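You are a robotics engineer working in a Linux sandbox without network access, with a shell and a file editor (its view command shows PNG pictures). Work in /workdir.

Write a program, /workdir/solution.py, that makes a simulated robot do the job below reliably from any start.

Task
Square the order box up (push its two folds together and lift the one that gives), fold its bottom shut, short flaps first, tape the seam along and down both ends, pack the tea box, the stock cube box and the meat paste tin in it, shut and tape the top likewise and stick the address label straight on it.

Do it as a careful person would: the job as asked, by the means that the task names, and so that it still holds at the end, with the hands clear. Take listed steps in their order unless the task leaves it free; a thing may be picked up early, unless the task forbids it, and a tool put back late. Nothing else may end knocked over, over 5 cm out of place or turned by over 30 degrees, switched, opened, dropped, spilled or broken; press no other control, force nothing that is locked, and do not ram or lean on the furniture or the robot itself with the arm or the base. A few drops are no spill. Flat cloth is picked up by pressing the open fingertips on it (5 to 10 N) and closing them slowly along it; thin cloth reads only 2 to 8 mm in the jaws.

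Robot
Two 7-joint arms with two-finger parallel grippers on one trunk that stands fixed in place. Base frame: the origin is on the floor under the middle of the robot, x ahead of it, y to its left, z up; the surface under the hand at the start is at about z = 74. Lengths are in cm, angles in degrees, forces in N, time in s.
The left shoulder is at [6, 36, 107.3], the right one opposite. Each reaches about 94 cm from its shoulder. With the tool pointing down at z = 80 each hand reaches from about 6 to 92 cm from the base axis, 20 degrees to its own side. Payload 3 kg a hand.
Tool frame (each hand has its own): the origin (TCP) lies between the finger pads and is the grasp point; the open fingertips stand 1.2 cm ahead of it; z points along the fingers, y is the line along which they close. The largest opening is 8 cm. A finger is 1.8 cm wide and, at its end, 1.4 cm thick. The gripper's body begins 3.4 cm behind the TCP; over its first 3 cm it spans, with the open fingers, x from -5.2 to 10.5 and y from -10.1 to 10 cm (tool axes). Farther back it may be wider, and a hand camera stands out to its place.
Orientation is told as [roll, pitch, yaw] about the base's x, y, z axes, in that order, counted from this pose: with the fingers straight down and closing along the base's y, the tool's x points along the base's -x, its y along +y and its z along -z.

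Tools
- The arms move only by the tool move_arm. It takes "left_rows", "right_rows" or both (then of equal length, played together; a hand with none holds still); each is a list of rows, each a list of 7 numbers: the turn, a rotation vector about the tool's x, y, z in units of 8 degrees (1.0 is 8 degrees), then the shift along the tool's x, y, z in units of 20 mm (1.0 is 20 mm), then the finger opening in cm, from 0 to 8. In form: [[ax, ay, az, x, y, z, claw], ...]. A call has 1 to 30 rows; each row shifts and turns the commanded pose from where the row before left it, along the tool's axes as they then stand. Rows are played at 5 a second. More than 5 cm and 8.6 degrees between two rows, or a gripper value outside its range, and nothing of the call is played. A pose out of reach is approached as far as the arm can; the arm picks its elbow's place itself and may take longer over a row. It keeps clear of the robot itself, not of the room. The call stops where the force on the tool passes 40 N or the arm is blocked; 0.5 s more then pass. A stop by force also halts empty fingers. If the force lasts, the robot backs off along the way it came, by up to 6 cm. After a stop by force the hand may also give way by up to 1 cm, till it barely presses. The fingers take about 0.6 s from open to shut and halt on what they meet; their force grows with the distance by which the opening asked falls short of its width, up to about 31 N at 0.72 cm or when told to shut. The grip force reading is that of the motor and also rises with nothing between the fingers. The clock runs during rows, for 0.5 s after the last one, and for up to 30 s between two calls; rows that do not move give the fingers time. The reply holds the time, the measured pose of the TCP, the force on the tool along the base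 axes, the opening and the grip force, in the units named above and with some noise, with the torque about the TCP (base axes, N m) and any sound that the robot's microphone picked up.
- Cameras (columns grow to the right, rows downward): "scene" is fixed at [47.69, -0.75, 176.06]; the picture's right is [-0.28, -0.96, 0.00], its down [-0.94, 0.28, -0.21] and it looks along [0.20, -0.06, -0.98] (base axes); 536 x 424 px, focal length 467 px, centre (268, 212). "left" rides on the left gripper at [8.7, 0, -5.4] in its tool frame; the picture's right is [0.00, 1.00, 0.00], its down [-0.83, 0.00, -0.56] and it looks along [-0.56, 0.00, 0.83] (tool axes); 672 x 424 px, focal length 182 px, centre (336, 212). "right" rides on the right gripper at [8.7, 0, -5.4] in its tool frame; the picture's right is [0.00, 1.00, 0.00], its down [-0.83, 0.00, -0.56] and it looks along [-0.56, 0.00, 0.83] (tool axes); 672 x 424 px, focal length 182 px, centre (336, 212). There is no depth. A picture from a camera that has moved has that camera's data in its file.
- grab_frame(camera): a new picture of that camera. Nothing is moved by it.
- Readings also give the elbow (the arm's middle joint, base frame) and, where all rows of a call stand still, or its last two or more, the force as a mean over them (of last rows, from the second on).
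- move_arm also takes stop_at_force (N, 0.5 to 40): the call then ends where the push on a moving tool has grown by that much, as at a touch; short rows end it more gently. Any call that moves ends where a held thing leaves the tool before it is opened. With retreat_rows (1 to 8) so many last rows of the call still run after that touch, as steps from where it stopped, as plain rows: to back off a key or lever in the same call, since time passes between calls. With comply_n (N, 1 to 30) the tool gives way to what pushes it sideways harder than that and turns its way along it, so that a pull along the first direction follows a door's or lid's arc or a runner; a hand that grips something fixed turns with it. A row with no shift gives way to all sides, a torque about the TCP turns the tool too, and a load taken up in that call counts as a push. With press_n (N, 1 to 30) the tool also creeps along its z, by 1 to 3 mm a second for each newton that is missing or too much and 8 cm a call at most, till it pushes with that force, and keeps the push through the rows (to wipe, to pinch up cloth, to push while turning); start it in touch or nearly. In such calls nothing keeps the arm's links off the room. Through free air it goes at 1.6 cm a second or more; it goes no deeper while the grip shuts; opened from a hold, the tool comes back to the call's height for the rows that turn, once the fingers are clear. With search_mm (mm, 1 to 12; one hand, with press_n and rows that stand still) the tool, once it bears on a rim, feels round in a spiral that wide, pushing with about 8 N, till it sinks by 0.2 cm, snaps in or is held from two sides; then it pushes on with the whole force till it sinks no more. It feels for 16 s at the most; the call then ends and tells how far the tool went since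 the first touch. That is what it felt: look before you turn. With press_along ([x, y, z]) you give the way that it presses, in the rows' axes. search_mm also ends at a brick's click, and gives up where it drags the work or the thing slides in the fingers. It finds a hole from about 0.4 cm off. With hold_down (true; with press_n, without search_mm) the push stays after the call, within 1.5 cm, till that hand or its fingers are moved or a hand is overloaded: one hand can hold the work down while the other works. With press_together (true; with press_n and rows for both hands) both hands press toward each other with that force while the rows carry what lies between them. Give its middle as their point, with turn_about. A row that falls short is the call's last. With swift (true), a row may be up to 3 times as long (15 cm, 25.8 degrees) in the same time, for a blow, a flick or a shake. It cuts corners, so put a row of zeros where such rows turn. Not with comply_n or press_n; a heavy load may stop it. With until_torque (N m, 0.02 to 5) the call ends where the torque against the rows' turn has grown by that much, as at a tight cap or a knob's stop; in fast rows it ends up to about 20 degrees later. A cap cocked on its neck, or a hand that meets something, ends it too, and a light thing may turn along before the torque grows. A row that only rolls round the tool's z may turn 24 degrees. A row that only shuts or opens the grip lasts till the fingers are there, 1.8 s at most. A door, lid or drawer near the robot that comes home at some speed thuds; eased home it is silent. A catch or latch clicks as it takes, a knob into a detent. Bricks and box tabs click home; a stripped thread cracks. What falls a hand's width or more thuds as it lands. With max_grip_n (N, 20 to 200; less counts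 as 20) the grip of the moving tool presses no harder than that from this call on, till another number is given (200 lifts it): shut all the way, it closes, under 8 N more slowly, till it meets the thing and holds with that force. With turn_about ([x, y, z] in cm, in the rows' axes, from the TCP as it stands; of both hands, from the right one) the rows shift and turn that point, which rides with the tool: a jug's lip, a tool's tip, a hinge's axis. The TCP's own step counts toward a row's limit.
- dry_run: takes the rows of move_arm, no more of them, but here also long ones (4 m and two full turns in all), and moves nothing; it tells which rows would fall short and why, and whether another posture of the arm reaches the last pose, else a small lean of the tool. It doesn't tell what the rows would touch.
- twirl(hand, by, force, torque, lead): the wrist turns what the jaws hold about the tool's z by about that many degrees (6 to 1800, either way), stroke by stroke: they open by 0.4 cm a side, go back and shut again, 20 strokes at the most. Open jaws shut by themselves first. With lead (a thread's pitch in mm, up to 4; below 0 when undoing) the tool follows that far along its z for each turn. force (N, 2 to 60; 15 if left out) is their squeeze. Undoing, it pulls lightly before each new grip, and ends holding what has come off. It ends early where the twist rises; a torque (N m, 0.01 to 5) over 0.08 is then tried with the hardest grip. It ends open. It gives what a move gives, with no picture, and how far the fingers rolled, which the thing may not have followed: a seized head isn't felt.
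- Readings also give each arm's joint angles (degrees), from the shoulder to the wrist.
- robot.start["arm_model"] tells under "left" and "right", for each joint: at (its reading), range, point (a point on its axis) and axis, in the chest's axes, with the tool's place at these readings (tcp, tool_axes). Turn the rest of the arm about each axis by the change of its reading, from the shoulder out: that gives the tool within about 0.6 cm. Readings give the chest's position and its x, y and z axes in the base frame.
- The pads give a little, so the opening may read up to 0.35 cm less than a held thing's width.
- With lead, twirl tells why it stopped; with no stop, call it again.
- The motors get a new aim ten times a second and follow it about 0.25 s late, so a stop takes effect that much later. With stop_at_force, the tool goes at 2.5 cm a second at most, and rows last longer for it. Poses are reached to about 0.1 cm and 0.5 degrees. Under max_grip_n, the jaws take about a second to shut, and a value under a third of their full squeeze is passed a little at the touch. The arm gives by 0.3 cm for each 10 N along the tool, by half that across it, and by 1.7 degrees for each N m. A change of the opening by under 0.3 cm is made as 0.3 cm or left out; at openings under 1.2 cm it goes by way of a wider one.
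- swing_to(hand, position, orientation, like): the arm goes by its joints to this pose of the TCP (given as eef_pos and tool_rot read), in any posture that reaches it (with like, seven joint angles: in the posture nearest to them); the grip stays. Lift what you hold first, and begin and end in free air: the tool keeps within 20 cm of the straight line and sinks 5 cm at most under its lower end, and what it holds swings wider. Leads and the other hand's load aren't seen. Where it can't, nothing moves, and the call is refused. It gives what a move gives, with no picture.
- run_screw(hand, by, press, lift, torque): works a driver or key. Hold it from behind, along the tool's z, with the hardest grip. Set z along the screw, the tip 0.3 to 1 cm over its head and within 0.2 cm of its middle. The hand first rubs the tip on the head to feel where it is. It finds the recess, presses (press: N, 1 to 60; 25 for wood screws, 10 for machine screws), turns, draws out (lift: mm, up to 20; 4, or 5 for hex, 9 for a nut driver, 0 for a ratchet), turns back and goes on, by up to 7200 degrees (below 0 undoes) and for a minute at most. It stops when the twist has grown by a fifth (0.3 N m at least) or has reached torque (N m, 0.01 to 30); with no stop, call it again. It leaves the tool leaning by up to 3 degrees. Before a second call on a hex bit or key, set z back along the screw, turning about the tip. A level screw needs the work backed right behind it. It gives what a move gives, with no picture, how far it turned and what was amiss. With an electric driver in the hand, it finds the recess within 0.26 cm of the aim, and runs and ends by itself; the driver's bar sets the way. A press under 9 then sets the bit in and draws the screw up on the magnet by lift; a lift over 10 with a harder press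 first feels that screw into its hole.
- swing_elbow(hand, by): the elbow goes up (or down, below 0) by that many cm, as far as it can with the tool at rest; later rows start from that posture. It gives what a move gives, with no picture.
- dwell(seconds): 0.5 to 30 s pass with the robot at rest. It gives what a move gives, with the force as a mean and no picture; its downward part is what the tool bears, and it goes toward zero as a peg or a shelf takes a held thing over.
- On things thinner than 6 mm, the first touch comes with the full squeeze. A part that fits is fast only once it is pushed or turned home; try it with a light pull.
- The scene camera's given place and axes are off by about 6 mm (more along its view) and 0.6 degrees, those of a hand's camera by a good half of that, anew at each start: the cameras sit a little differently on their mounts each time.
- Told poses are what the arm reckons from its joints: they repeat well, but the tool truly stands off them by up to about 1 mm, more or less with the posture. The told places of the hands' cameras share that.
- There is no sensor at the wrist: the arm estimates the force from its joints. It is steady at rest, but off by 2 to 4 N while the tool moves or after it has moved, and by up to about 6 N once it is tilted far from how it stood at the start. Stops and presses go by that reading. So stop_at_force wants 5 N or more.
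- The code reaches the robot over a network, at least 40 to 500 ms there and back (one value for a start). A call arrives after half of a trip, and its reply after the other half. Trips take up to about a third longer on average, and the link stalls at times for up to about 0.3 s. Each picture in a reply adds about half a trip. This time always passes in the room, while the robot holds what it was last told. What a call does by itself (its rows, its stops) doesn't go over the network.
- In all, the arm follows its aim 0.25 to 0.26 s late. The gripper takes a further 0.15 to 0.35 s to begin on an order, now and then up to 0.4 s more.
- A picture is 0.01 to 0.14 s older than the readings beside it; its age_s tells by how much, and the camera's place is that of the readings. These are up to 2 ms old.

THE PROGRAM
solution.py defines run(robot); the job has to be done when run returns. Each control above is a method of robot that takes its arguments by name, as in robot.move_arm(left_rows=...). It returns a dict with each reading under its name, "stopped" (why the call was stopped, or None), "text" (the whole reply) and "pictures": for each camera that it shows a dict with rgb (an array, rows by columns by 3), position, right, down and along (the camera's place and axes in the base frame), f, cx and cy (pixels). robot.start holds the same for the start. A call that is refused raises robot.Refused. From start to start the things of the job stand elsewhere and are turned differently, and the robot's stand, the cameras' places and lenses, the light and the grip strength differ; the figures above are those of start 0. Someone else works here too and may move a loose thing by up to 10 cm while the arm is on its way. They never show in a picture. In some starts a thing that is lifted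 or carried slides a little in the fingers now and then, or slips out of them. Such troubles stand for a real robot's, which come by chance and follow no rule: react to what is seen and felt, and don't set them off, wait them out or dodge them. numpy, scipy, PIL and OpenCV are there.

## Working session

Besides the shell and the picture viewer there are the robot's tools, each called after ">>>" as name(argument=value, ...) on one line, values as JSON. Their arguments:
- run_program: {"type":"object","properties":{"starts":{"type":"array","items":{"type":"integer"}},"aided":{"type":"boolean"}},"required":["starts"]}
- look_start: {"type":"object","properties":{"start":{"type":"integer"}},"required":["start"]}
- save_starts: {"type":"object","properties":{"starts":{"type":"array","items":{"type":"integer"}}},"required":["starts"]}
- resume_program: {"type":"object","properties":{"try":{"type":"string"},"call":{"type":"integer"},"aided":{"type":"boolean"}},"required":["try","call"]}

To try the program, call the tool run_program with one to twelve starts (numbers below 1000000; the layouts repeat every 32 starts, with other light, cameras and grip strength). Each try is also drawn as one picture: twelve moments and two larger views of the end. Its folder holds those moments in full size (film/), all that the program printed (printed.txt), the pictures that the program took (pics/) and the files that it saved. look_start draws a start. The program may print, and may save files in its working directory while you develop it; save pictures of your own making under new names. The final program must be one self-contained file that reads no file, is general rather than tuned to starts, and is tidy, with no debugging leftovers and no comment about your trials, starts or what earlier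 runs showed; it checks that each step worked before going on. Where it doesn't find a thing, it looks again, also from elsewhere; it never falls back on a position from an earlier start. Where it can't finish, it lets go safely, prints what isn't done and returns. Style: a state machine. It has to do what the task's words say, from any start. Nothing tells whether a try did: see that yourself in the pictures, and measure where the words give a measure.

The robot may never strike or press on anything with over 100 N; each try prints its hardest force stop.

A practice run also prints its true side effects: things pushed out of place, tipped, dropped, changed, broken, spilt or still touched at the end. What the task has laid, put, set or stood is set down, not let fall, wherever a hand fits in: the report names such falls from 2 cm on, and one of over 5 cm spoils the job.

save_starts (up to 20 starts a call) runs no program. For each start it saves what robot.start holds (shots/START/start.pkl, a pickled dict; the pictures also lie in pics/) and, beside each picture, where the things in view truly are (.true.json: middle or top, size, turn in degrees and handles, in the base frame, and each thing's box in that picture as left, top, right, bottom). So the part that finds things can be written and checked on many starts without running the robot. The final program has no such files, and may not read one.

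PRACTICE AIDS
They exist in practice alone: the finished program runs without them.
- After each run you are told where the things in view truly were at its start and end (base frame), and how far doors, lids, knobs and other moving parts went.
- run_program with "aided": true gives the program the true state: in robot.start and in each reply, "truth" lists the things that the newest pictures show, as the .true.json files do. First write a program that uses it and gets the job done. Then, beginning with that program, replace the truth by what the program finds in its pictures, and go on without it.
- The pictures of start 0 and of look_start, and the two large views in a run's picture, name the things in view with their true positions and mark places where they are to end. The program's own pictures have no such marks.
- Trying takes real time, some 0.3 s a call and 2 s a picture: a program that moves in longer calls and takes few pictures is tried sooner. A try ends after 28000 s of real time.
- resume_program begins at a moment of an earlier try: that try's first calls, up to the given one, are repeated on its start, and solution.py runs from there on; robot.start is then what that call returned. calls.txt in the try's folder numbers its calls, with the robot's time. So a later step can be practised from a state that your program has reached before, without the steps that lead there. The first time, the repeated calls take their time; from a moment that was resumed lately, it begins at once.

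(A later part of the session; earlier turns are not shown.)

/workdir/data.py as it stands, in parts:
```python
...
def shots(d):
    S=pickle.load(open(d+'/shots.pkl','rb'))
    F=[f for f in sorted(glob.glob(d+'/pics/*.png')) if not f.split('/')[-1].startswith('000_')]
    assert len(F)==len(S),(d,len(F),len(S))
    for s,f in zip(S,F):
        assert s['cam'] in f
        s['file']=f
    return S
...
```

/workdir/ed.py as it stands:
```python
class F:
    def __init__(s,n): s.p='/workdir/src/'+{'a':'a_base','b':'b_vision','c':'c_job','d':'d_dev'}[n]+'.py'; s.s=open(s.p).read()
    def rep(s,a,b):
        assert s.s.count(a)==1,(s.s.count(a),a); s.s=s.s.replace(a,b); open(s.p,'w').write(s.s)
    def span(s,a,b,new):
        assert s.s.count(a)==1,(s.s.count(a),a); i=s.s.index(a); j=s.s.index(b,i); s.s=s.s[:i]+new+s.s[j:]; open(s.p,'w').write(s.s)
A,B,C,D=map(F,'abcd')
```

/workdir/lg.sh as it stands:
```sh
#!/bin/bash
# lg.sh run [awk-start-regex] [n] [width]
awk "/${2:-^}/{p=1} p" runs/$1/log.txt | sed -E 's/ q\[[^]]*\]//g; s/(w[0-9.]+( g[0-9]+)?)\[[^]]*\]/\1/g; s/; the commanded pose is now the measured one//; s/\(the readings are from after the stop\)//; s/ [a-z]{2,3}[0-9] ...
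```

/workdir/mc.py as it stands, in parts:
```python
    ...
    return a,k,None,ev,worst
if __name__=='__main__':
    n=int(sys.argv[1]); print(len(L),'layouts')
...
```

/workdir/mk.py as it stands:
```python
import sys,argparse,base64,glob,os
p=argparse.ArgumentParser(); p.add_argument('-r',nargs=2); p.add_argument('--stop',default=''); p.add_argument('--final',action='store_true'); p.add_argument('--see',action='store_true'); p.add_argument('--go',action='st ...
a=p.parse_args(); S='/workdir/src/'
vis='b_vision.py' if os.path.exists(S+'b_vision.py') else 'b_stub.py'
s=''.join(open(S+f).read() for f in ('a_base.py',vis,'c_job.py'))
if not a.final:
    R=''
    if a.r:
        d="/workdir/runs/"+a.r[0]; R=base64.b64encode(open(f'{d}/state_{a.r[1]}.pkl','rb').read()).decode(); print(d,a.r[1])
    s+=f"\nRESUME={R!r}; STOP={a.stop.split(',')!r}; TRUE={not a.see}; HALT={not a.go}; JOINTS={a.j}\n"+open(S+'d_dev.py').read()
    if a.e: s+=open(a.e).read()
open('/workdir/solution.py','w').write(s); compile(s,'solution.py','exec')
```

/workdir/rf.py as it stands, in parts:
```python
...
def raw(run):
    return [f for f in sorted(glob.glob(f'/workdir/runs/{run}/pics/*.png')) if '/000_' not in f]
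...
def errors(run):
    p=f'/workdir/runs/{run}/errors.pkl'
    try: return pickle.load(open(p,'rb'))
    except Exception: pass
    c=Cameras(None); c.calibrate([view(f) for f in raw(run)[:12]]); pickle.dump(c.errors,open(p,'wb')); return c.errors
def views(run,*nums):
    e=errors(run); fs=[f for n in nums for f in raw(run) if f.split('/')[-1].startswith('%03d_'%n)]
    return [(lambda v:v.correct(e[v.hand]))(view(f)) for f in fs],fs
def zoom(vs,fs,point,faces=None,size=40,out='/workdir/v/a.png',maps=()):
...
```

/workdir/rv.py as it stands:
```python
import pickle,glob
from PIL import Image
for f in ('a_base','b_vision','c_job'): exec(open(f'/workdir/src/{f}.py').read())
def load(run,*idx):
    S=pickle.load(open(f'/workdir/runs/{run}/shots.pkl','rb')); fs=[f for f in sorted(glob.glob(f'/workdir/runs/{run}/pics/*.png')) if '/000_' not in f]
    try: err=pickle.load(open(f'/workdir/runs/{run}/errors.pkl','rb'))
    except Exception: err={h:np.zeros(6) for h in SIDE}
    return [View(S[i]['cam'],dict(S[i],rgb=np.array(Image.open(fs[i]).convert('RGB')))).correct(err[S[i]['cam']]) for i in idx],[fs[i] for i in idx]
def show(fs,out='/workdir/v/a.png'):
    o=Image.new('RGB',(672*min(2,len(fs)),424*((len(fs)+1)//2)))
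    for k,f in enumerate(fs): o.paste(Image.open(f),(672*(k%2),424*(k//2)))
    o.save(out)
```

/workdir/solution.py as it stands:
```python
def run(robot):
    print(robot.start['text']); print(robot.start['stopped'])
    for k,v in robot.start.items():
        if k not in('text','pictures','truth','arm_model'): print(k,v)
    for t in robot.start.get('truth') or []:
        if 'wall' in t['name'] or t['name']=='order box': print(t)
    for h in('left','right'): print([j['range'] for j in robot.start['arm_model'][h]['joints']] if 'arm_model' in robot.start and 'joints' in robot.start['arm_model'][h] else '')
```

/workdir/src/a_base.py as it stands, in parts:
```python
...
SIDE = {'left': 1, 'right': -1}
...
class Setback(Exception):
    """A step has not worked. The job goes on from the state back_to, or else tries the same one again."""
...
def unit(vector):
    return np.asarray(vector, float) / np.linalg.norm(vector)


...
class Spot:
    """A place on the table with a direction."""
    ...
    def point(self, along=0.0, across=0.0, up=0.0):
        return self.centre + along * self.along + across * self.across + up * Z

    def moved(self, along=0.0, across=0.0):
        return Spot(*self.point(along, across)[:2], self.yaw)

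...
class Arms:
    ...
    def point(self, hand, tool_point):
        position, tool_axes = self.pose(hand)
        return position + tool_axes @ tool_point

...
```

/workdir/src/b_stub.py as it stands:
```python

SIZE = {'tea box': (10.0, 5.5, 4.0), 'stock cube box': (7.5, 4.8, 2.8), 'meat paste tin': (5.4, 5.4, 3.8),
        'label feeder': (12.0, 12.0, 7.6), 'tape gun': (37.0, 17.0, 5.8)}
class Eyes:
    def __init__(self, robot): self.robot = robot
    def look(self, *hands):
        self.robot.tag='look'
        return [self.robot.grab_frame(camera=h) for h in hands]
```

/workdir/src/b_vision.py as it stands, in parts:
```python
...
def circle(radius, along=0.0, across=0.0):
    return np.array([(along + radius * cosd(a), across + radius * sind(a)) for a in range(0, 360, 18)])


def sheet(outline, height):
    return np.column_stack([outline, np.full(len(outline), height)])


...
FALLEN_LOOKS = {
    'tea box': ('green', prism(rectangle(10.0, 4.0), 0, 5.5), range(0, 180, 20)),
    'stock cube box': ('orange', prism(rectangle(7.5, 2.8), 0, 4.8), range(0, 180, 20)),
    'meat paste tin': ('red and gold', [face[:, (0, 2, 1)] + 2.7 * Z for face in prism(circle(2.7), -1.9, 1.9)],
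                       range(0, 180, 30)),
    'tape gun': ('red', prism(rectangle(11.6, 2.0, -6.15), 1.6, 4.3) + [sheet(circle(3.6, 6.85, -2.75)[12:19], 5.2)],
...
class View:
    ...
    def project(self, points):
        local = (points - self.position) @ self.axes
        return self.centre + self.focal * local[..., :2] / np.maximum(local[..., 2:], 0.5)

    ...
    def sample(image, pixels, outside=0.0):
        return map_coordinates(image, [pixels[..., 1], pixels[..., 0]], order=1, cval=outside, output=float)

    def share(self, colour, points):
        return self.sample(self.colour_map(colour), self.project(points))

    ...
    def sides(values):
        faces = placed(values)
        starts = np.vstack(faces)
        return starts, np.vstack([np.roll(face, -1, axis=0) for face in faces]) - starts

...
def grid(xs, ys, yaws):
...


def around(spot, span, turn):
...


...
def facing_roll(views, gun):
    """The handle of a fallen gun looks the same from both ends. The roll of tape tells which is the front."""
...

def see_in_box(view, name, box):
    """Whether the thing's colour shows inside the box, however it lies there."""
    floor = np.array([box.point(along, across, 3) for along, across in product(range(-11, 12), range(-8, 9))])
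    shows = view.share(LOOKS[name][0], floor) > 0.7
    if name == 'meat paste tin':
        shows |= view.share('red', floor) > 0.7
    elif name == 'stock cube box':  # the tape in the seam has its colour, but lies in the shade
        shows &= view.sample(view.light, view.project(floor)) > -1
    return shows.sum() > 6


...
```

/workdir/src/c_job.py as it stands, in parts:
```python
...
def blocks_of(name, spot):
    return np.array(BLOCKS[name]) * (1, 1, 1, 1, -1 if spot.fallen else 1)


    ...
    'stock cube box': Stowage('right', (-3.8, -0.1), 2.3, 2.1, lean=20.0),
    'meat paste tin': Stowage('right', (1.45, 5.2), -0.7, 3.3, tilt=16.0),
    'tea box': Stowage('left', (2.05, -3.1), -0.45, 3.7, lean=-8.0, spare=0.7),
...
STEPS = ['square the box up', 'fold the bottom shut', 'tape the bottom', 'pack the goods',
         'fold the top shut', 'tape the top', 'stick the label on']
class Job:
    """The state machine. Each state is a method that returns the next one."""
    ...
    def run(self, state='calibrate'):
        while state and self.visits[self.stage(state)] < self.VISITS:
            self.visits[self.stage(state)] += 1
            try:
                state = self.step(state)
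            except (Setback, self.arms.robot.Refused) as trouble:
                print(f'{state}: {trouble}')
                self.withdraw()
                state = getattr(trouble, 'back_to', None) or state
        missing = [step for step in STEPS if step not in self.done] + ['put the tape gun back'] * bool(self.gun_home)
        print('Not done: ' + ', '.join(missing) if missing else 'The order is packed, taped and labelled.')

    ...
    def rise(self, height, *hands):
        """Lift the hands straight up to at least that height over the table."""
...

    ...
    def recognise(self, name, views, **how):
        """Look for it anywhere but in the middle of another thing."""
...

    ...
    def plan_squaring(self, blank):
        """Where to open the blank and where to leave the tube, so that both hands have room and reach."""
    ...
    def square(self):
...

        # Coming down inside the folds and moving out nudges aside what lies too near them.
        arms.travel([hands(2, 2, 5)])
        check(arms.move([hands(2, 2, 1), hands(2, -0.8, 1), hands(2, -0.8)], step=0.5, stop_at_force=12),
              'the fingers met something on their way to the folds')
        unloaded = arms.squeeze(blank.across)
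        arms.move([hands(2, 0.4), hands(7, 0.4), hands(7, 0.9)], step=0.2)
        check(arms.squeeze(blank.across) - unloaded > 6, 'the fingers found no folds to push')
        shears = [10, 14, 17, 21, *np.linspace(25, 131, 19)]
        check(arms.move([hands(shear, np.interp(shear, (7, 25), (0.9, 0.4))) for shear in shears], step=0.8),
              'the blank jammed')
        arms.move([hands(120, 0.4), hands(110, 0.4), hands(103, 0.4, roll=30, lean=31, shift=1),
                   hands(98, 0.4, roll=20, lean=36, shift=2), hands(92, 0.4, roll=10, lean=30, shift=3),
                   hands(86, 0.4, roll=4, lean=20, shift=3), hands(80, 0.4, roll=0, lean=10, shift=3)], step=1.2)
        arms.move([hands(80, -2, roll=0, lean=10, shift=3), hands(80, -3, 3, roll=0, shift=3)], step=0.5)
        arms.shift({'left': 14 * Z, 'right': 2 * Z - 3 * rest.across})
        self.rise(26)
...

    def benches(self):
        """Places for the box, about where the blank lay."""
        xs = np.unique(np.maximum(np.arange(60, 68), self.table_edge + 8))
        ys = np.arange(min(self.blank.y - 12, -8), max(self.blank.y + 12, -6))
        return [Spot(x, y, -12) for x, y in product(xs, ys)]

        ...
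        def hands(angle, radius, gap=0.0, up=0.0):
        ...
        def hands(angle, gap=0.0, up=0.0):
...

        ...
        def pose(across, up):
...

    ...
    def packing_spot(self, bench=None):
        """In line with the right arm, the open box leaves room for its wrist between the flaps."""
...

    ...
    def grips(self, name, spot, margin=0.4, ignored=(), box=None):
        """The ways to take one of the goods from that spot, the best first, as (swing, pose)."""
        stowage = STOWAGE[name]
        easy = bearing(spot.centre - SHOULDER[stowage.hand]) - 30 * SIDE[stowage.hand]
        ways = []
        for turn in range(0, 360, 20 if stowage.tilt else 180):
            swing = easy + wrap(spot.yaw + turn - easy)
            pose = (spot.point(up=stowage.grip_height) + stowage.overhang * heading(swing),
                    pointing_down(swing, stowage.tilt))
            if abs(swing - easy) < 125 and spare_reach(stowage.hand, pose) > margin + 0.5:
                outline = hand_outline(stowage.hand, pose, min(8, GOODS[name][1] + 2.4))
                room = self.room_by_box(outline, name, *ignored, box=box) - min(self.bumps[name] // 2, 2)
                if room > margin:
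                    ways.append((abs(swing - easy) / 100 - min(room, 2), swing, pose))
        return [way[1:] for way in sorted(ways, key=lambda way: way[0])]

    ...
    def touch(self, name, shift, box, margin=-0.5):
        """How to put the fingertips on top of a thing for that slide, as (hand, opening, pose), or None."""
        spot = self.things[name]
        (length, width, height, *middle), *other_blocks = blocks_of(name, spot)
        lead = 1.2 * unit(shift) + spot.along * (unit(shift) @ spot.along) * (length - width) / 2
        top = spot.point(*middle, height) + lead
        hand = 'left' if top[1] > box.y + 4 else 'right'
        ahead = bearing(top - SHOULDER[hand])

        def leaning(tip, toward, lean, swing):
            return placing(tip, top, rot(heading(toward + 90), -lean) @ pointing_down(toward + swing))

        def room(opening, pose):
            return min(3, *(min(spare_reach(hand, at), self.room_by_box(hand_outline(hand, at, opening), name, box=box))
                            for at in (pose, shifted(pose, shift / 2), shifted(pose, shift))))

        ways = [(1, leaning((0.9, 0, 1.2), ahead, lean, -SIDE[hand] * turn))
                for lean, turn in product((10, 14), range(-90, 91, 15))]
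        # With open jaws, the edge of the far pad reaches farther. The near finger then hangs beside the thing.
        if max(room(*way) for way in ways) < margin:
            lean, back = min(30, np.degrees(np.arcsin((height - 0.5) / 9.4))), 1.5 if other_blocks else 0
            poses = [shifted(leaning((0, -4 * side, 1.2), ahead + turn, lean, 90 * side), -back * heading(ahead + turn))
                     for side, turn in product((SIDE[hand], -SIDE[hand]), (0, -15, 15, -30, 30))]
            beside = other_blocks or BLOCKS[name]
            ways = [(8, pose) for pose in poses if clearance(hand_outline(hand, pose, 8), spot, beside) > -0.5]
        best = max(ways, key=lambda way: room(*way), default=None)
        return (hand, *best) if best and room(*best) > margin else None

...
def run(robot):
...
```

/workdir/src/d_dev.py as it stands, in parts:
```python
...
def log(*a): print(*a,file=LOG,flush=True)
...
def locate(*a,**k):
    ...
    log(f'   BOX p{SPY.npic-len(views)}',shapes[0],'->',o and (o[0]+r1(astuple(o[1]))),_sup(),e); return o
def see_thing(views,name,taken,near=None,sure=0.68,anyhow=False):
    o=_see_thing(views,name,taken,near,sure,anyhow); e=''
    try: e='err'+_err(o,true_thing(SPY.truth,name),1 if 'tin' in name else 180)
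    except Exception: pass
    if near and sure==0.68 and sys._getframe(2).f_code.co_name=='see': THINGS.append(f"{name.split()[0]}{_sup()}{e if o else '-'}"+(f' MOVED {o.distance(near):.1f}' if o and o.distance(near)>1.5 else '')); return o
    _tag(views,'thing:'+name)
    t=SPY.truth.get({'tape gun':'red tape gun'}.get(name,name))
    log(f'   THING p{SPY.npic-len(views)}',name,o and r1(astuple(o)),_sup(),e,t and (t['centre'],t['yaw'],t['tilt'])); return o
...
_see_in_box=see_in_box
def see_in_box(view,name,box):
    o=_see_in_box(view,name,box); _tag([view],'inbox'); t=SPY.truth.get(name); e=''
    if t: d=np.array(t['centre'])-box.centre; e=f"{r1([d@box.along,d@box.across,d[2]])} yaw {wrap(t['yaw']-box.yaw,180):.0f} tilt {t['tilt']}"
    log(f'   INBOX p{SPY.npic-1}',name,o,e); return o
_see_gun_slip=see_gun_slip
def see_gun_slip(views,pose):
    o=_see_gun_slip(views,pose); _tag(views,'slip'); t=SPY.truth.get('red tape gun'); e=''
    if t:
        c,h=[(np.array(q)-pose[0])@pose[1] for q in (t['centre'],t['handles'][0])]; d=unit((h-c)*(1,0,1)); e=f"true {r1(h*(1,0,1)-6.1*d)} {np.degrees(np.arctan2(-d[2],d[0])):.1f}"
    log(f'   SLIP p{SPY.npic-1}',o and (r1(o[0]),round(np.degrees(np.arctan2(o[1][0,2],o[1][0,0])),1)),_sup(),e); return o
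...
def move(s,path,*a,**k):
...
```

```bash
cd /workdir; python - <<'E'
from ed import *
B.span('def see_thing(','def see_in_box(','''def facing_lid(views, tin):
    """A fallen tin has much the same outline from all sides. Its golden ends tell how it is turned."""
    view = max(views, key=lambda view: view.share('red', sheet(circle(1.5, tin.x, tin.y), TABLE + 4)).sum())

    def lid_seen(spot):
        facing = unit(view.position - spot.point(up=2.7)) @ spot.across
        lid = np.array([spot.point(along, 1.9 * np.sign(facing), up) for along, up in circle(1.8, 0, 2.7)])
        return abs(facing) * (view.share('gold', lid).mean() - 0.5)

    return max((replace(tin, yaw=yaw) for yaw in range(0, 180, 5)), key=lid_seen)


def see_thing(views, name, taken, near=None, sure=0.68, anyhow=False):
    """Where the thing is, or None. With anyhow it may have fallen, else it lies as it did."""
    def attempt(fallen):
        colour, faces, yaws = (FALLEN_LOOKS if fallen else LOOKS)[name]
        if anyhow:
            yaws = FALLEN_LOOKS[name][2]
        elif near and name == 'tape gun':
            yaws = near.yaw + np.array(LOOKS[name][2])
        places = around(near, 12, 0) if near else grid(np.arange(42, 103, 1.5), np.arange(-76, 53, 1.5), [0])
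        spots = np.vstack([places * (1, 1, 0) + (0, 0, yaw) for yaw in yaws])
        spot, support = locate(views, colour, lambda: faces, spots, tries=8 if near else 20, taken=taken)
        return replace(spot, fallen=fallen), support.max()

    spot, support = max(map(attempt, (False, True) if anyhow else (bool(near and near.fallen),)),
                        key=lambda found: found[1] - 0.05 * found[0].fallen)
    if spot.fallen and name == 'tape gun' and anyhow:
        spot = facing_roll(views, spot)
    elif spot.fallen and name == 'meat paste tin':
        spot = facing_lid(views, spot)
    return spot if support > sure else None


''')
C.rep('''    return np.array(BLOCKS[name]) * (1, 1, 1, 1, -1 if spot.fallen else 1)
''','''    blocks = np.array(BLOCKS[name])
    if not spot.fallen:
        return blocks
    return blocks[:, (0, 2, 1, 3, 4)] if name in GOODS else blocks * (1, 1, 1, 1, -1)
''')
C.rep("20 if stowage.tilt else 180):","20 if stowage.tilt and not spot.fallen else 180):")
C.rep("beside = other_blocks or BLOCKS[name]","beside = other_blocks or blocks_of(name, spot)")
E
grep -n "handled.add" src/c_job.py; python - <<'E'
from rf import *
import time
name='meat paste tin'
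fs=raw('107_start202'); nums=[int(f.split('/')[-1][:3]) for f in fs]
i0=nums.index(329)
near=Spot(60,-34,0)
vs,ff=views('107_start202',332,333)
j=Job.__new__(Job); j.things={'tape gun':see_thing(vs,'tape gun',lambda s:False)}
for k in range(0,14,2):
    vs,ff=views('107_start202',*nums[i0+k:i0+k+2]); t=time.time()
    s=j.recognise(name,vs,near=near,anyhow=True); print(nums[i0+k],s and np.round([s.x,s.y,s.yaw,s.fallen],1),round(time.time()-t,1))
print(nums[nums.index(329)-60:nums.index(329)])
E
sed -n 215,262p runs/107_start202/calls.txt | tr '\n' ';'
```

```text
685:        self.handled.add('tape gun')
984:        self.handled.add(name)
1010:        self.handled.add(name)
329 [ 61.6 -35.6  80.    1. ] 0.7
332 [ 61.7 -35.4  95.    1. ] 0.5
335 [ 61.7 -35.8  85.    1. ] 0.7
338 [ 61.7 -35.6  85.    1. ] 0.6
341 [ 61.8 -35.4  90.    1. ] 0.5
344 [ 61.5 -35.3  80.    1. ] 0.7
350 [ 61.6 -35.5  85.    1. ] 0.6
[91, 107, 108, 119, 120, 130, 131, 133, 134, 137, 139, 150, 195, 196, 198, 199, 200, 201, 204, 207, 208, 210, 211, 229, 230, 232, 233, 243, 244, 246, 249, 251, 252, 256, 270, 273, 274, 276, 277, 281, 292, 293, 296, 298, 300, 301, 303, 304, 306, 307, 309, 310, 312, 313, 315, 316, 321, 322, 325, 327]
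215 388.1 s grab_frame;216 388.3 s grab_frame;217 390.7 s move_arm;218 391.9 s swing_elbow;219 392.9 s move_arm;220 392.9 s grab_frame;221 394.0 s move_arm;222 396.2 s move_arm;223 398.4 s move_arm;224 400.0 s move_arm;225 404.8 s move_arm;226 411.4 s move_arm;227 413.2 s move_arm;228 415.8 s move_arm;229 417.4 s move_arm;230 418.8 s move_arm;231 422.6 s move_arm;232 424.6 s move_arm;233 424.6 s grab_frame;234 428.1 s move_arm;235 428.2 s grab_frame;236 428.4 s grab_frame;237 430.0 s move_arm;238 430.1 s grab_frame;239 430.2 s grab_frame;240 432.6 s move_arm;241 433.5 s swing_elbow;242 434.7 s move_arm;243 434.8 s grab_frame;244 435.9 s move_arm;245 438.1 s move_arm;246 440.3 s move_arm;247 441.7 s move_arm;248 443.6 s move_arm;249 444.4 s move_arm;250 445.4 s move_arm;251 446.8 s move_arm;252 447.6 s move_arm;253 449.6 s move_arm;254 449.7 s grab_frame;255 449.9 s grab_frame;256 454.8 s move_arm;257 454.9 s grab_frame;258 456.7 s move_arm;259 456.8 s grab_frame;260 460.3 s move_arm;261 460.4 s grab_frame;262 460.6 s grab_frame;
```

```bash
cd /workdir; python - <<'E'
from ed import *
C.span('''        shears = [10, 14, 17, 21''','''    def benches(self):''','''        self.bend_over(hands)
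        self.box = rest.moved(0, -6.5)
        return 'stand_on_end'

    def bend_over(self, hands):
        """Take the folds along their arcs and back, until the tube lies on its long wall again."""
        arms, reached = self.arms, 7
        arcs = {shear: hands(shear, np.interp(shear, (7, 25), (0.9, 0.4)))
                for shear in (10, 14, 17, 21, *np.linspace(25, 131, 19))}
        # The tube topples if it is let go on its edge, so after a stop the hands go on from where they are.
        for _ in range(3):
            ahead = [poses for shear, poses in arcs.items() if shear > reached]
            if reached > 120 or arms.move(ahead, step=0.8 if reached < 10 else 0.4):
                break
            reached = min(arcs, key=lambda shear: sum(np.linalg.norm(arcs[shear][hand][0] - arms.pose(hand)[0])
                                                      for hand in SIDE))
        else:
            arms.move([poses for shear, poses in arcs.items() if reached / 2 < shear <= reached][::-1], step=0.8)
            raise Setback('the blank jammed')
        arms.move([hands(120, 0.4), hands(110, 0.4), hands(103, 0.4, roll=30, lean=31, shift=1),
                   hands(98, 0.4, roll=20, lean=36, shift=2), hands(92, 0.4, roll=10, lean=30, shift=3),
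                   hands(86, 0.4, roll=4, lean=20, shift=3), hands(80, 0.4, roll=0, lean=10, shift=3)], step=1.2)
        arms.move([hands(80, -2, roll=0, lean=10, shift=3), hands(80, -3, 3, roll=0, shift=3)], step=0.5)
        arms.move([{**hands(80, -6, 5, roll=0, shift=3), 'left': hands(80, -3, 17, roll=0, shift=3)['left']}])
        self.rise(26)

''')
E
cat > e.py <<'E'
def experiment(job,spy):
    job.cameras.errors={h:np.array(e) for h,e in ERR.items()}
    job.arms.claw={'left':8,'right':7.8}
    job.table_edge=44.5; job.blank=Spot(64,-10,0); job.bench=Spot(62,-8,-12); job.upright=True; job.box=job.packing_spot()
    job.things={'tea box':Spot(60.4,22,0),'meat paste tin':Spot(58,-38,0),'tape gun':Spot(64.2,-52.4,9.8),'label feeder':Spot(72,28,0)}
    job.packed={'stock cube box'}; job.handled={'stock cube box','tape gun','meat paste tin'}; job.done=set(STEPS[:3])
    job.run('pack')
E
python - <<'E'
import pickle
e=pickle.load(open('/workdir/runs/107_start202/errors.pkl','rb'))
open('/workdir/e.py','a').write('ERR=%r\n'%{h:v.tolist() for h,v in e.items()})
E
python mk.py --go --see -j -e e.py
```

```text
(no output)
```

>>> resume_program(try="107_start202", call=252, aided=true)

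```text
start 202: the program ran to its end; ended at 951 s after 288 calls; force stops 0; side effects: none; picture: runs/110_start202/film.png
truly, at the start (base frame, cm): order box middle [63.5, -0.5, 74.2], turned -90.0 degrees; tea box middle [60.4, 22.0, 76.0], turned -101.0 degrees; order box inside top [59.0, -0.5, 82.8], turned -90.0 degrees; stock cube box middle [66.0, -36.5, 75.4], turned -4.0 degrees; meat paste tin middle [55.1, -35.9, 75.9], turned -54.0 degrees; address label middle [69.5, 28.0, 81.5], turned -90.0 degrees; order box back bottom flap middle [54.1, -17.5, 75.2], turned to 0.0 degrees (shut 90.0, open 0.0); order box back wall middle [63.5, -17.5, 75.2], turned to 178.0 degrees (shut 90.0, open 0.0); order box left bottom flap middle [54.5, 3.0, 74.9], turned to 0.0 degrees (shut 90.0, open 0.0); order box back top flap middle [72.9, -17.5, 75.2], turned to 0.0 degrees (shut 90.0, open 0.0); order box left wall middle [63.5, 3.0, 74.9], turned to 2.0 degrees (shut 90.0, open 0.0); order box front bottom flap middle [54.1, -0.5, 74.2], turned to 0.0 degrees (shut 90.0, open 0.0); label feeder middle [72.1, 28.0, 77.7], turned -90.0 degrees; order box left top flap middle [72.5, 3.0, 74.9], turned to 0.0 degrees (shut 90.0, open 0.0); red tape gun middle [66.9, -50.1, 76.9], turned 10.0 degrees; order box front top flap middle [72.9, -0.5, 74.2], turned to 0.0 degrees (shut 90.0, open 0.0)
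truly, at the end (base frame, cm): order box middle [58.9, -16.2, 79.2], turned 172.0 degrees; address label middle [61.1, -3.1, 84.5], turned -98.0 degrees; order box back top flap middle [60.3, -3.2, 84.3], turned to 90.2 degrees (shut 90.0, open 0.0); order box front top flap middle [59.5, -11.9, 84.3], turned to 90.1 degrees (shut 90.0, open 0.0); order box right top flap middle [52.1, -6.4, 83.9], turned to 90.0 degrees (shut 90.0, open 0.0); order box back wall middle [60.9, 1.1, 79.2], turned to 91.2 degrees (shut 90.0, open 0.0); order box right wall middle [47.8, -5.9, 79.2], turned to 88.8 degrees (shut 90.0, open 0.0); order box left top flap middle [67.7, -8.7, 83.3], turned to 98.8 degrees (shut 90.0, open 0.0); label feeder middle [72.1, 28.0, 77.7], turned -90.0 degrees
truly, parts that move: order box back bottom flap turns from 90 (shut) to 0 (open) degrees: 0 at the start, -0.7 to 90.4 on the way, 90 at the end; order box back wall turns from 90 (shut) to 0 (open) degrees: 178 at the start, 47.6 to 178 on the way, 91.2 at the end; order box left bottom flap turns from 90 (shut) to 0 (open) degrees: 0 at the start, 0 to 157.6 on the way, 89.7 at the end; order box back top flap turns from 90 (shut) to 0 (open) degrees: 0 at the start, -0.3 to 90.3 on the way, 90.2 at the end; order box left wall turns from 90 (shut) to 0 (open) degrees: 2 at the start, 2 to 132.4 on the way, 88.8 at the end; order box front bottom flap turns from 90 (shut) to 0 (open) degrees: 0 at the start, -0.6 to 90.3 on the way, 90 at the end; order box left top flap turns from 90 (shut) to 0 (open) degrees: 0 at the start, 0 to 172 on the way, 98.8 at the end; order box front top flap turns from 90 (shut) to 0 (open) degrees: 0 at the start, -1.1 to 90.3 on the way, 90.1 at the end
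pack: the meat paste tin slipped from the jaws
The order is packed, taped and labelled.
```

```bash
cd /workdir; ./lg.sh 110_start202 "== pack" 75 190 | grep -v "things"
```

```text
== pack call 0 t448
1 t450 l[49.0,14.0,39.0] F[2,1,0] w8.02 r[49.0,-30.0,39.0] F[2,1,-2] w8.02  
   BOX p0 open -> open[62.2,-8.1,15.5] [0.7,0.94] err[0.2,0.0,0.6] ([64.7, -16.4, 79.2], -165.0, 90)
4 t455 r[61.3,-5.1,27.2] F[1,1,0] w8.02  
   INBOX p2 meat paste tin False [-8.0,-26.1,2.7] yaw 75 tilt 90
6 t457 r[56.3,-1.5,27.0] F[1,0,1] w8.02  
   INBOX p3 meat paste tin False [-8.0,-26.1,2.7] yaw 75 tilt 90
8 t460 l[49.0,14.0,39.0] F[2,0,-1] w8.02 r[49.0,-30.0,39.0] F[0,2,0] w8.02  
   THING p4 meat paste tin [61.6,-35.5,85.0,1.0] [0.0,0.45][0.09,0.73] err[0.1,0.1,0.0] ([61.5, -35.4, 76.7], -89.0, 90)
11 t465 r[61.6,-36.1,23.2] F[0,1,-1] w8.02  
12 swing right [-40, 10, 37, 124, 13, 48, -97]
13 t467 r[61.6,-36.2,14.3] F[0,0,-1] w8.02  
   THING p6 meat paste tin [61.6,-35.2,95.0,1.0] [0.97] err[-0.2,0.1,0.0] ([61.5, -35.4, 76.7], -89.0, 90)
15 t468 r[61.5,-35.9,7.3] F[2,0,1] w8.02  
16 t470 r[61.6,-35.9,3.3] F[2,1,-1] w8.02  
17 t473 r[61.6,-35.9,3.3] F[1,1,-1] w3.80 g20  
18 t475 r[61.6,-35.9,11.3] F[3,0,-1] w2.81 stopped in row 4 (right hand): the held thing left the tool 
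SETBACK the meat paste tin slipped from the jaws
19 t476 l[49.0,14.0,39.0] F[1,0,-1] w8.02  
20 t477 r[61.6,-35.9,11.3] F[2,0,-1] w2.01  
21 t478 l[49.0,14.0,39.0] F[2,0,0] w8.02 r[61.5,-35.9,25.6] F[0,0,-1] w2.01  
== pack call 21 t478
22 t482 l[48.9,13.9,39.0] F[1,0,-1] w8.02 r[49.0,-30.2,39.0] F[2,2,-1] w7.98  
   BOX p7 open -> open[62.3,-8.1,15.5] [0.69,0.94] err[0.2,0.0,0.6] ([64.7, -16.4, 79.2], -165.0, 90)
25 t487 r[61.6,-5.1,27.0] F[0,0,0] w7.98  
   INBOX p9 meat paste tin False [-8.2,-26.2,2.7] yaw 79 tilt 90
27 t488 r[56.2,-1.4,27.0] F[1,0,1] w7.98  
   INBOX p10 meat paste tin False [-8.2,-26.2,2.7] yaw 79 tilt 90
29 t493 l[49.1,14.0,39.0] F[1,-1,0] w8.02 r[48.9,-30.1,39.0] F[1,2,-1] w7.98  
30 swing right [9, -33, 0, 148, -4, 45, 11]
   THING p11 meat paste tin [61.6,-35.8,85.0,1.0] [0.0,0.45][0.02,0.75] err[0.3,0.2,0.0] ([61.4, -35.5, 76.7], -85.0, 90)
33 t503 r[61.5,-36.6,23.3] F[1,0,-1] w7.98  
34 swing right [13, 9, -18, 124, 25, 51, -106]
35 t505 r[61.6,-36.6,14.3] F[2,-1,0] w7.98  
   THING p13 meat paste tin [61.4,-35.3,100.0,1.0] [0.88] err[-0.2,0.0,0.0] ([61.4, -35.5, 76.7], -85.0, 90)
37 t507 r[61.5,-35.9,7.3] F[1,0,-1] w7.98  
38 t509 r[61.5,-35.9,3.3] F[1,0,0] w7.98  
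39 t512 r[61.5,-35.9,3.3] F[1,0,0] w3.80 g20  
40 t513 r[61.5,-36.0,11.3] F[2,1,-2] w3.80 g20  
41 t518 r[61.9,-3.5,25.1] F[2,1,-1] w3.80 g20  
42 t525 r[62.0,-3.5,10.2] F[1,0,-1] w3.80 g19  
43 t527 r[62.4,-3.4,8.1] F[1,0,-2] w3.80 g19  
44 t529 r[62.3,-3.0,5.3] F[2,1,0] w3.80 g20  
45 t531 r[62.4,-3.3,4.1] F[2,0,-1] w3.80 g20  
46 t532 r[62.4,-3.4,4.1] F[2,-1,0] w4.79  
47 t536 r[61.8,-3.5,25.2] F[1,1,-2] w4.79  
48 t538 r[61.4,-5.1,26.9] F[1,-1,-1] w4.79  
   INBOX p14 meat paste tin False [1.3,5.0,3.0] yaw 89 tilt 90
50 t540 r[56.3,-1.5,26.9] F[0,-1,-1] w4.79  
   INBOX p15 meat paste tin True [1.3,5.0,3.0] yaw 89 tilt 90
== pack call 51 t540
52 t544 l[49.0,13.9,39.0] F[2,0,0] w8.02 r[49.2,-30.1,39.1] F[2,1,-1] w8.02  
   BOX p16 open -> open[62.3,-8.0,15.8] [0.86,0.93] err[0.1,-0.1,0.3] ([64.8, -16.2, 79.2], -164.0, 90)
55 t546 l[49.0,14.1,39.0] F[2,0,0] w8.02 r[49.0,-30.0,39.0] F[2,1,-1] w8.02  
   THING p18 tea box [60.6,22.1,78.6] [1.0,0.6] err[-0.1,0.1,-0.4] ([60.4, 22.0, 76.0], -101.0, 0)
58 t549 r[42.0,-57.9,40.0] F[1,0,0] w8.02  
59 t552 l[56.7,20.7,26.8] F[0,0,-1] w0.99  
60 swing left [-11, -3, 28, 135, 3, 38, 87]
61 t555 l[59.7,19.8,10.1] F[0,0,0] w0.99  
62 t559 l[59.8,19.9,5.5] F[2,-2,1] w0.99 TOUCH 
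63 t562 l[57.8,15.8,5.5] F[2,0,6] w0.99  
64 t563 l[57.7,15.9,23.3] F[0,0,-1] w0.99  
== pack call 64 t563
65 t567 l[49.1,14.0,39.0] F[0,-1,0] w8.02 r[48.9,-30.0,39.0] F[1,1,0] w8.02  
   BOX p20 open -> open[62.3,-7.9,15.8] [0.76,0.95] err[0.1,-0.0,0.4] ([64.8, -16.2, 79.2], -164.0, 90)
68 t571 l[63.0,-10.9,27.0] F[2,-1,0] w8.02  
   INBOX p22 tea box False [3.3,25.9,2.0] yaw 63 tilt 0
70 t572 l[60.7,-16.6,27.0] F[0,2,1] w8.02  
   INBOX p23 tea box False [3.3,25.9,2.0] yaw 63 tilt 0
72 t575 l[48.9,14.1,39.0] F[0,0,0] w8.02 r[48.9,-30.0,38.9] F[2,2,-1] w8.02  
   THING p24 tea box [58.5,17.9,78.8] [1.0,0.46][0.96,0.14] err[-0.0,0.1,-0.2] ([58.4, 17.9, 76.0], -101.0, 0)
```

View /workdir/runs/110_start202/film.png

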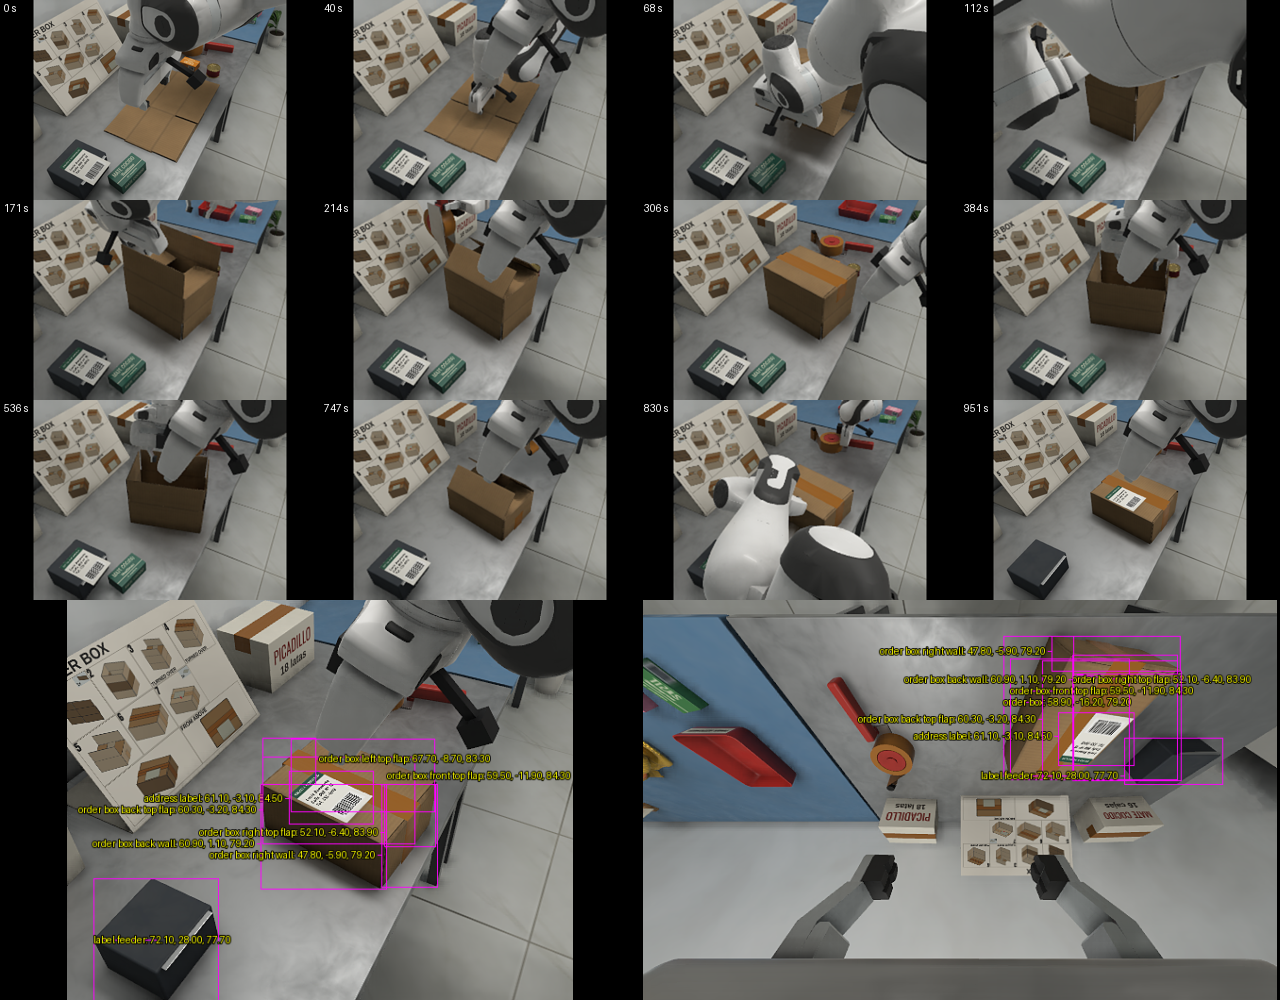

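```bash
cd /workdir; cp runs/107_start202/errors.pkl runs/110_start202/; python - <<'E'
from rf import *
S=pickle.load(open('runs/110_start202/shots.pkl','rb')); fs=raw('110_start202'); print(len(S),len(fs),fs[:3])
vs,ff=load('110_start202',2,3,14,15); box=Spot(62.3,-8.1,15.5)
floor = np.array([box.point(along, across, 3) for along, across in product(range(-11, 12), range(-8, 9))])
for v in vs: print([(c,int((v.share(c,floor)>.7).sum())) for c in('red','gold','red and gold')])
zoom(vs[2:],ff[2:],box.point(1.3,5,3),size=50,maps=('red','red and gold'))
E
```

```text
65 65 ['/workdir/runs/110_start202/pics/293_left.png', '/workdir/runs/110_start202/pics/294_right.png', '/workdir/runs/110_start202/pics/297_right.png']
[('red', 0), ('gold', 0), ('red and gold', 0)]
[('red', 0), ('gold', 0), ('red and gold', 0)]
[('red', 7), ('gold', 0), ('red and gold', 8)]
[('red', 5), ('gold', 3), ('red and gold', 12)]
```

View /workdir/v/a.png

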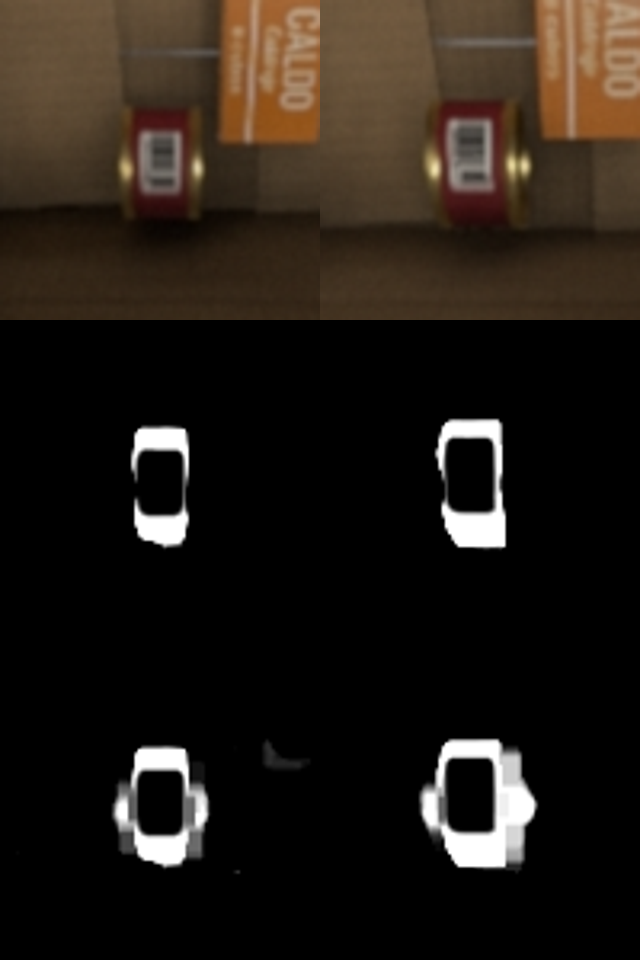

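```bash
cd /workdir; cat > ib2.py <<'E'
from rv import *
import re
from multiprocessing import Pool
def one(d):
    run=d.split('/')[1]; out=[]; box=None
    for l in open(d):
        m=re.match(r'   BOX p\d+ open -> open\[([^\]]*)\]',l)
        if m: box=Spot(*map(float,m[1].split(',')[:3]))
        m=re.match(r'   INBOX p(\d+) (.*) (True|False) \[([^\]]*)\]',l)
        if m and box:
            p=[float(x) for x in m[4].split(',')]; inside=abs(p[0])<12 and abs(p[1])<8.5
            v=load(run,int(m[1]))[0][0]
            floor=np.array([box.point(a,b,3) for a,b in product(np.arange(-11,11.1,.5),np.arange(-8,8.1,.5))])
            for name in STOWAGE:
                s=v.share(FALLEN_LOOKS[name][0],floor)>.7
                if name=='stock cube box': s&=v.sample(v.light,v.project(floor))>-1
                k=list(STOWAGE).index(name)-list(STOWAGE).index(m[2])
                if k>=0: out.append((name,inside and k==0,s.sum()/4,run,m[1]))
    return out
if __name__=='__main__':
    ds=[d for d in sorted(glob.glob('runs/*/log.txt')) if int(d[5:8])>=91]
    R=sum(Pool(8).map(one,ds),[])
    for name in STOWAGE:
        for t in(True,False):
            r=sorted((x[2],x[3],x[4]) for x in R if x[0]==name and x[1]==t); print(name,t,len(r),r[:4] if t else r[-4:])
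E
nproc; python ib2.py
```

```text
2
stock cube box True 37 [(np.float64(36.25), '103_start142', '76'), (np.float64(37.75), '100_start131', '60'), (np.float64(38.0), '103_start149', '69'), (np.float64(38.0), '106_start155', '59')]
stock cube box False 38 [(np.float64(0.0), '106_start162', '60'), (np.float64(0.0), '106_start162', '61'), (np.float64(0.0), '106_start175', '62'), (np.float64(0.0), '106_start175', '63')]
meat paste tin True 39 [(np.float64(9.25), '110_start202', '14'), (np.float64(14.25), '110_start202', '15'), (np.float64(22.75), '100_start133', '80'), (np.float64(23.0), '106_start158', '65')]
meat paste tin False 83 [(np.float64(1.25), '103_start145', '69'), (np.float64(1.5), '103_start151', '67'), (np.float64(2.0), '106_start162', '61'), (np.float64(3.75), '100_start130', '60')]
tea box True 39 [(np.float64(0.0), '099_start107', '7'), (np.float64(13.25), '103_start142', '94'), (np.float64(13.25), '106_start176', '79'), (np.float64(13.75), '103_start140', '77')]
tea box False 158 [(np.float64(0.0), '110_start202', '22'), (np.float64(0.0), '110_start202', '23'), (np.float64(0.0), '110_start202', '3'), (np.float64(0.0), '110_start202', '9')]
```

```bash
cd /workdir; python - <<'E'
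from ed import *
B.span('def see_in_box(','def see_gun_slip','''def see_in_box(view, name, box):
    """Whether some square centimetres of the thing's colour show inside the box, however it lies there."""
    floor = np.array([box.point(along / 2, across / 2, 3) for along, across in product(range(-22, 23), range(-16, 17))])
    shows = view.share(FALLEN_LOOKS[name][0], floor) > 0.7
    if name == 'stock cube box':  # the tape in the seam has its colour, but lies in the shade
        shows &= view.sample(view.light, view.project(floor)) > -1
    return shows.sum() / 4 > 6


''')
E
cat > e.py <<'E'
def experiment(job,spy):
    job.cameras.errors={h:np.array(e) for h,e in ERR.items()}
    job.arms.claw={'left':4,'right':4}
    job.table_edge=49.5; job.blank=blank=Spot(56.4,-20.6,4.3); job.box=blank
    job.things={'tea box':Spot(55,9.8,9),'meat paste tin':Spot(55.2,-46.7,0),'stock cube box':Spot(65,-46.3,30),'tape gun':Spot(69,-64,10),'label feeder':Spot(63.2,23.1,10)}
    start,rest=job.plan_squaring(blank); log(start,rest)
    job.bend_over(partial(job.at_folds,blank,rest)); job.box=rest.moved(0,-6.5)
    STOP.append('fold_long_flaps'); job.run('stand_on_end')
E
python - <<'E'
from rf import *
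e=errors('107_start204')
open('/workdir/e.py','a').write('ERR=%r\n'%{h:v.tolist() for h,v in e.items()})
E
python mk.py --go --see -j -e e.py
```

```text
(no output)
```

```bash
cd /workdir; python - <<'E'
s=open('e.py').read().replace("    job.bend_over(","""    mv=job.arms.move
    def once(*a,**k):
        job.arms.move=mv; return False
    job.arms.move=once
    job.bend_over(""")
open('e.py','w').write(s)
E
python mk.py --go --see -j -e e.py
```

```text
(no output)
```

>>> resume_program(try="107_start204", call=47, aided=true)

```text
start 204: the program ran to its end; ended at 131 s after 33 calls; force stops 1, the hardest at 40 N; side effects: none; picture: runs/111_start204/film.png
truly, at the start (base frame, cm): tea box middle [55.0, 9.8, 76.0], turned -171.0 degrees; order box inside top [51.3, -12.7, 82.8], turned -85.0 degrees; stock cube box middle [65.0, -46.3, 75.4], turned 30.0 degrees; meat paste tin middle [55.2, -46.4, 75.9], turned -17.0 degrees; address label middle [60.6, 22.6, 81.5], turned -80.0 degrees; order box back bottom flap middle [47.8, -30.0, 75.2], turned to 0.0 degrees (shut 90.0, open 0.0); order box right bottom flap middle [48.5, -33.5, 74.5], turned to -0.0 degrees (shut 90.0, open 0.0); order box back wall middle [57.2, -29.2, 75.2], turned to 178.0 degrees (shut 90.0, open 0.0); order box left bottom flap middle [46.5, -9.5, 74.9], turned to 0.0 degrees (shut 90.0, open 0.0); order box right wall middle [57.5, -32.8, 74.5], turned to 2.0 degrees (shut 90.0, open 0.0); order box left wall middle [55.5, -8.8, 74.9], turned to 2.0 degrees (shut 90.0, open 0.0); order box front bottom flap middle [46.4, -13.1, 74.2], turned to 0.0 degrees (shut 90.0, open 0.0); label feeder middle [63.2, 23.1, 77.7], turned -80.0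 degrees; order box left top flap middle [64.5, -8.1, 74.9], turned to 0.0 degrees (shut 90.0, open 0.0); order box back top flap middle [66.5, -28.5, 75.2], turned to 0.0 degrees (shut 90.0, open 0.0); order box right top flap middle [66.4, -32.0, 74.5], turned to -0.0 degrees (shut 90.0, open 0.0)
truly, at the end (base frame, cm): order box middle [54.8, -11.6, 87.6], turned -94.0 degrees; tea box middle [55.0, 9.8, 76.0], turned -171.0 degrees; order box inside top [63.5, -12.2, 92.1], turned -94.0 degrees; stock cube box middle [65.0, -46.3, 75.4], turned 30.0 degrees; meat paste tin middle [55.2, -46.7, 75.9], turned -17.0 degrees; address label middle [60.6, 22.6, 81.5], turned -80.0 degrees; order box left bottom flap middle [63.8, -4.6, 91.4], turned to 102.1 degrees (shut 90.0, open 0.0); order box right bottom flap middle [63.0, -20.5, 91.4], turned to 102.5 degrees (shut 90.0, open 0.0); order box back bottom flap middle [72.2, -13.5, 97.0], turned to -1.4 degrees (shut 90.0, open 0.0); order box front bottom flap middle [54.7, -11.6, 97.0], turned to -1.4 degrees (shut 90.0, open 0.0); order box left wall middle [64.3, -0.4, 87.6], turned to 87.7 degrees (shut 90.0, open 0.0); order box right wall middle [62.6, -24.7, 87.6], turned to 87.7 degrees (shut 90.0, open 0.0); order box back wall middle [72.1, -13.5, 87.6], turned to 92.3 degrees (shut 90.0, open 0.0); order box left top flap middle [64.3, -0.4, 78.7], turned to -0.0 degrees (shut 90.0, open 0.0); order box right top flap middle [62.6, -24.7, 78.7], turned to -0.0 degrees (shut 90.0, open 0.0); order box back top flap middle [72.0, -13.5, 78.3], turned to 0.6 degrees (shut 90.0, open 0.0)
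truly, parts that move: order box back bottom flap turns from 90 (shut) to 0 (open) degrees: 0 at the start, -1.4 to 0 on the way, -1.4 at the end; order box right bottom flap turns from 90 (shut) to 0 (open) degrees: -0 at the start, -0 to 162.9 on the way, 102.5 at the end; order box back wall turns from 90 (shut) to 0 (open) degrees: 178 at the start, 50.6 to 178 on the way, 92.3 at the end; order box left bottom flap turns from 90 (shut) to 0 (open) degrees: 0 at the start, 0 to 158.8 on the way, 102.1 at the end; order box right wall turns from 90 (shut) to 0 (open) degrees: 2 at the start, 2 to 129.4 on the way, 87.7 at the end; order box left wall turns from 90 (shut) to 0 (open) degrees: 2 at the start, 2 to 129.4 on the way, 87.7 at the end; order box front bottom flap turns from 90 (shut) to 0 (open) degrees: 0 at the start, -1.5 to 0 on the way, -1.4 at the end; order box left top flap turns from 90 (shut) to 0 (open) degrees: 0 at the start, 0 to 0 on the way, -0 at the end
```

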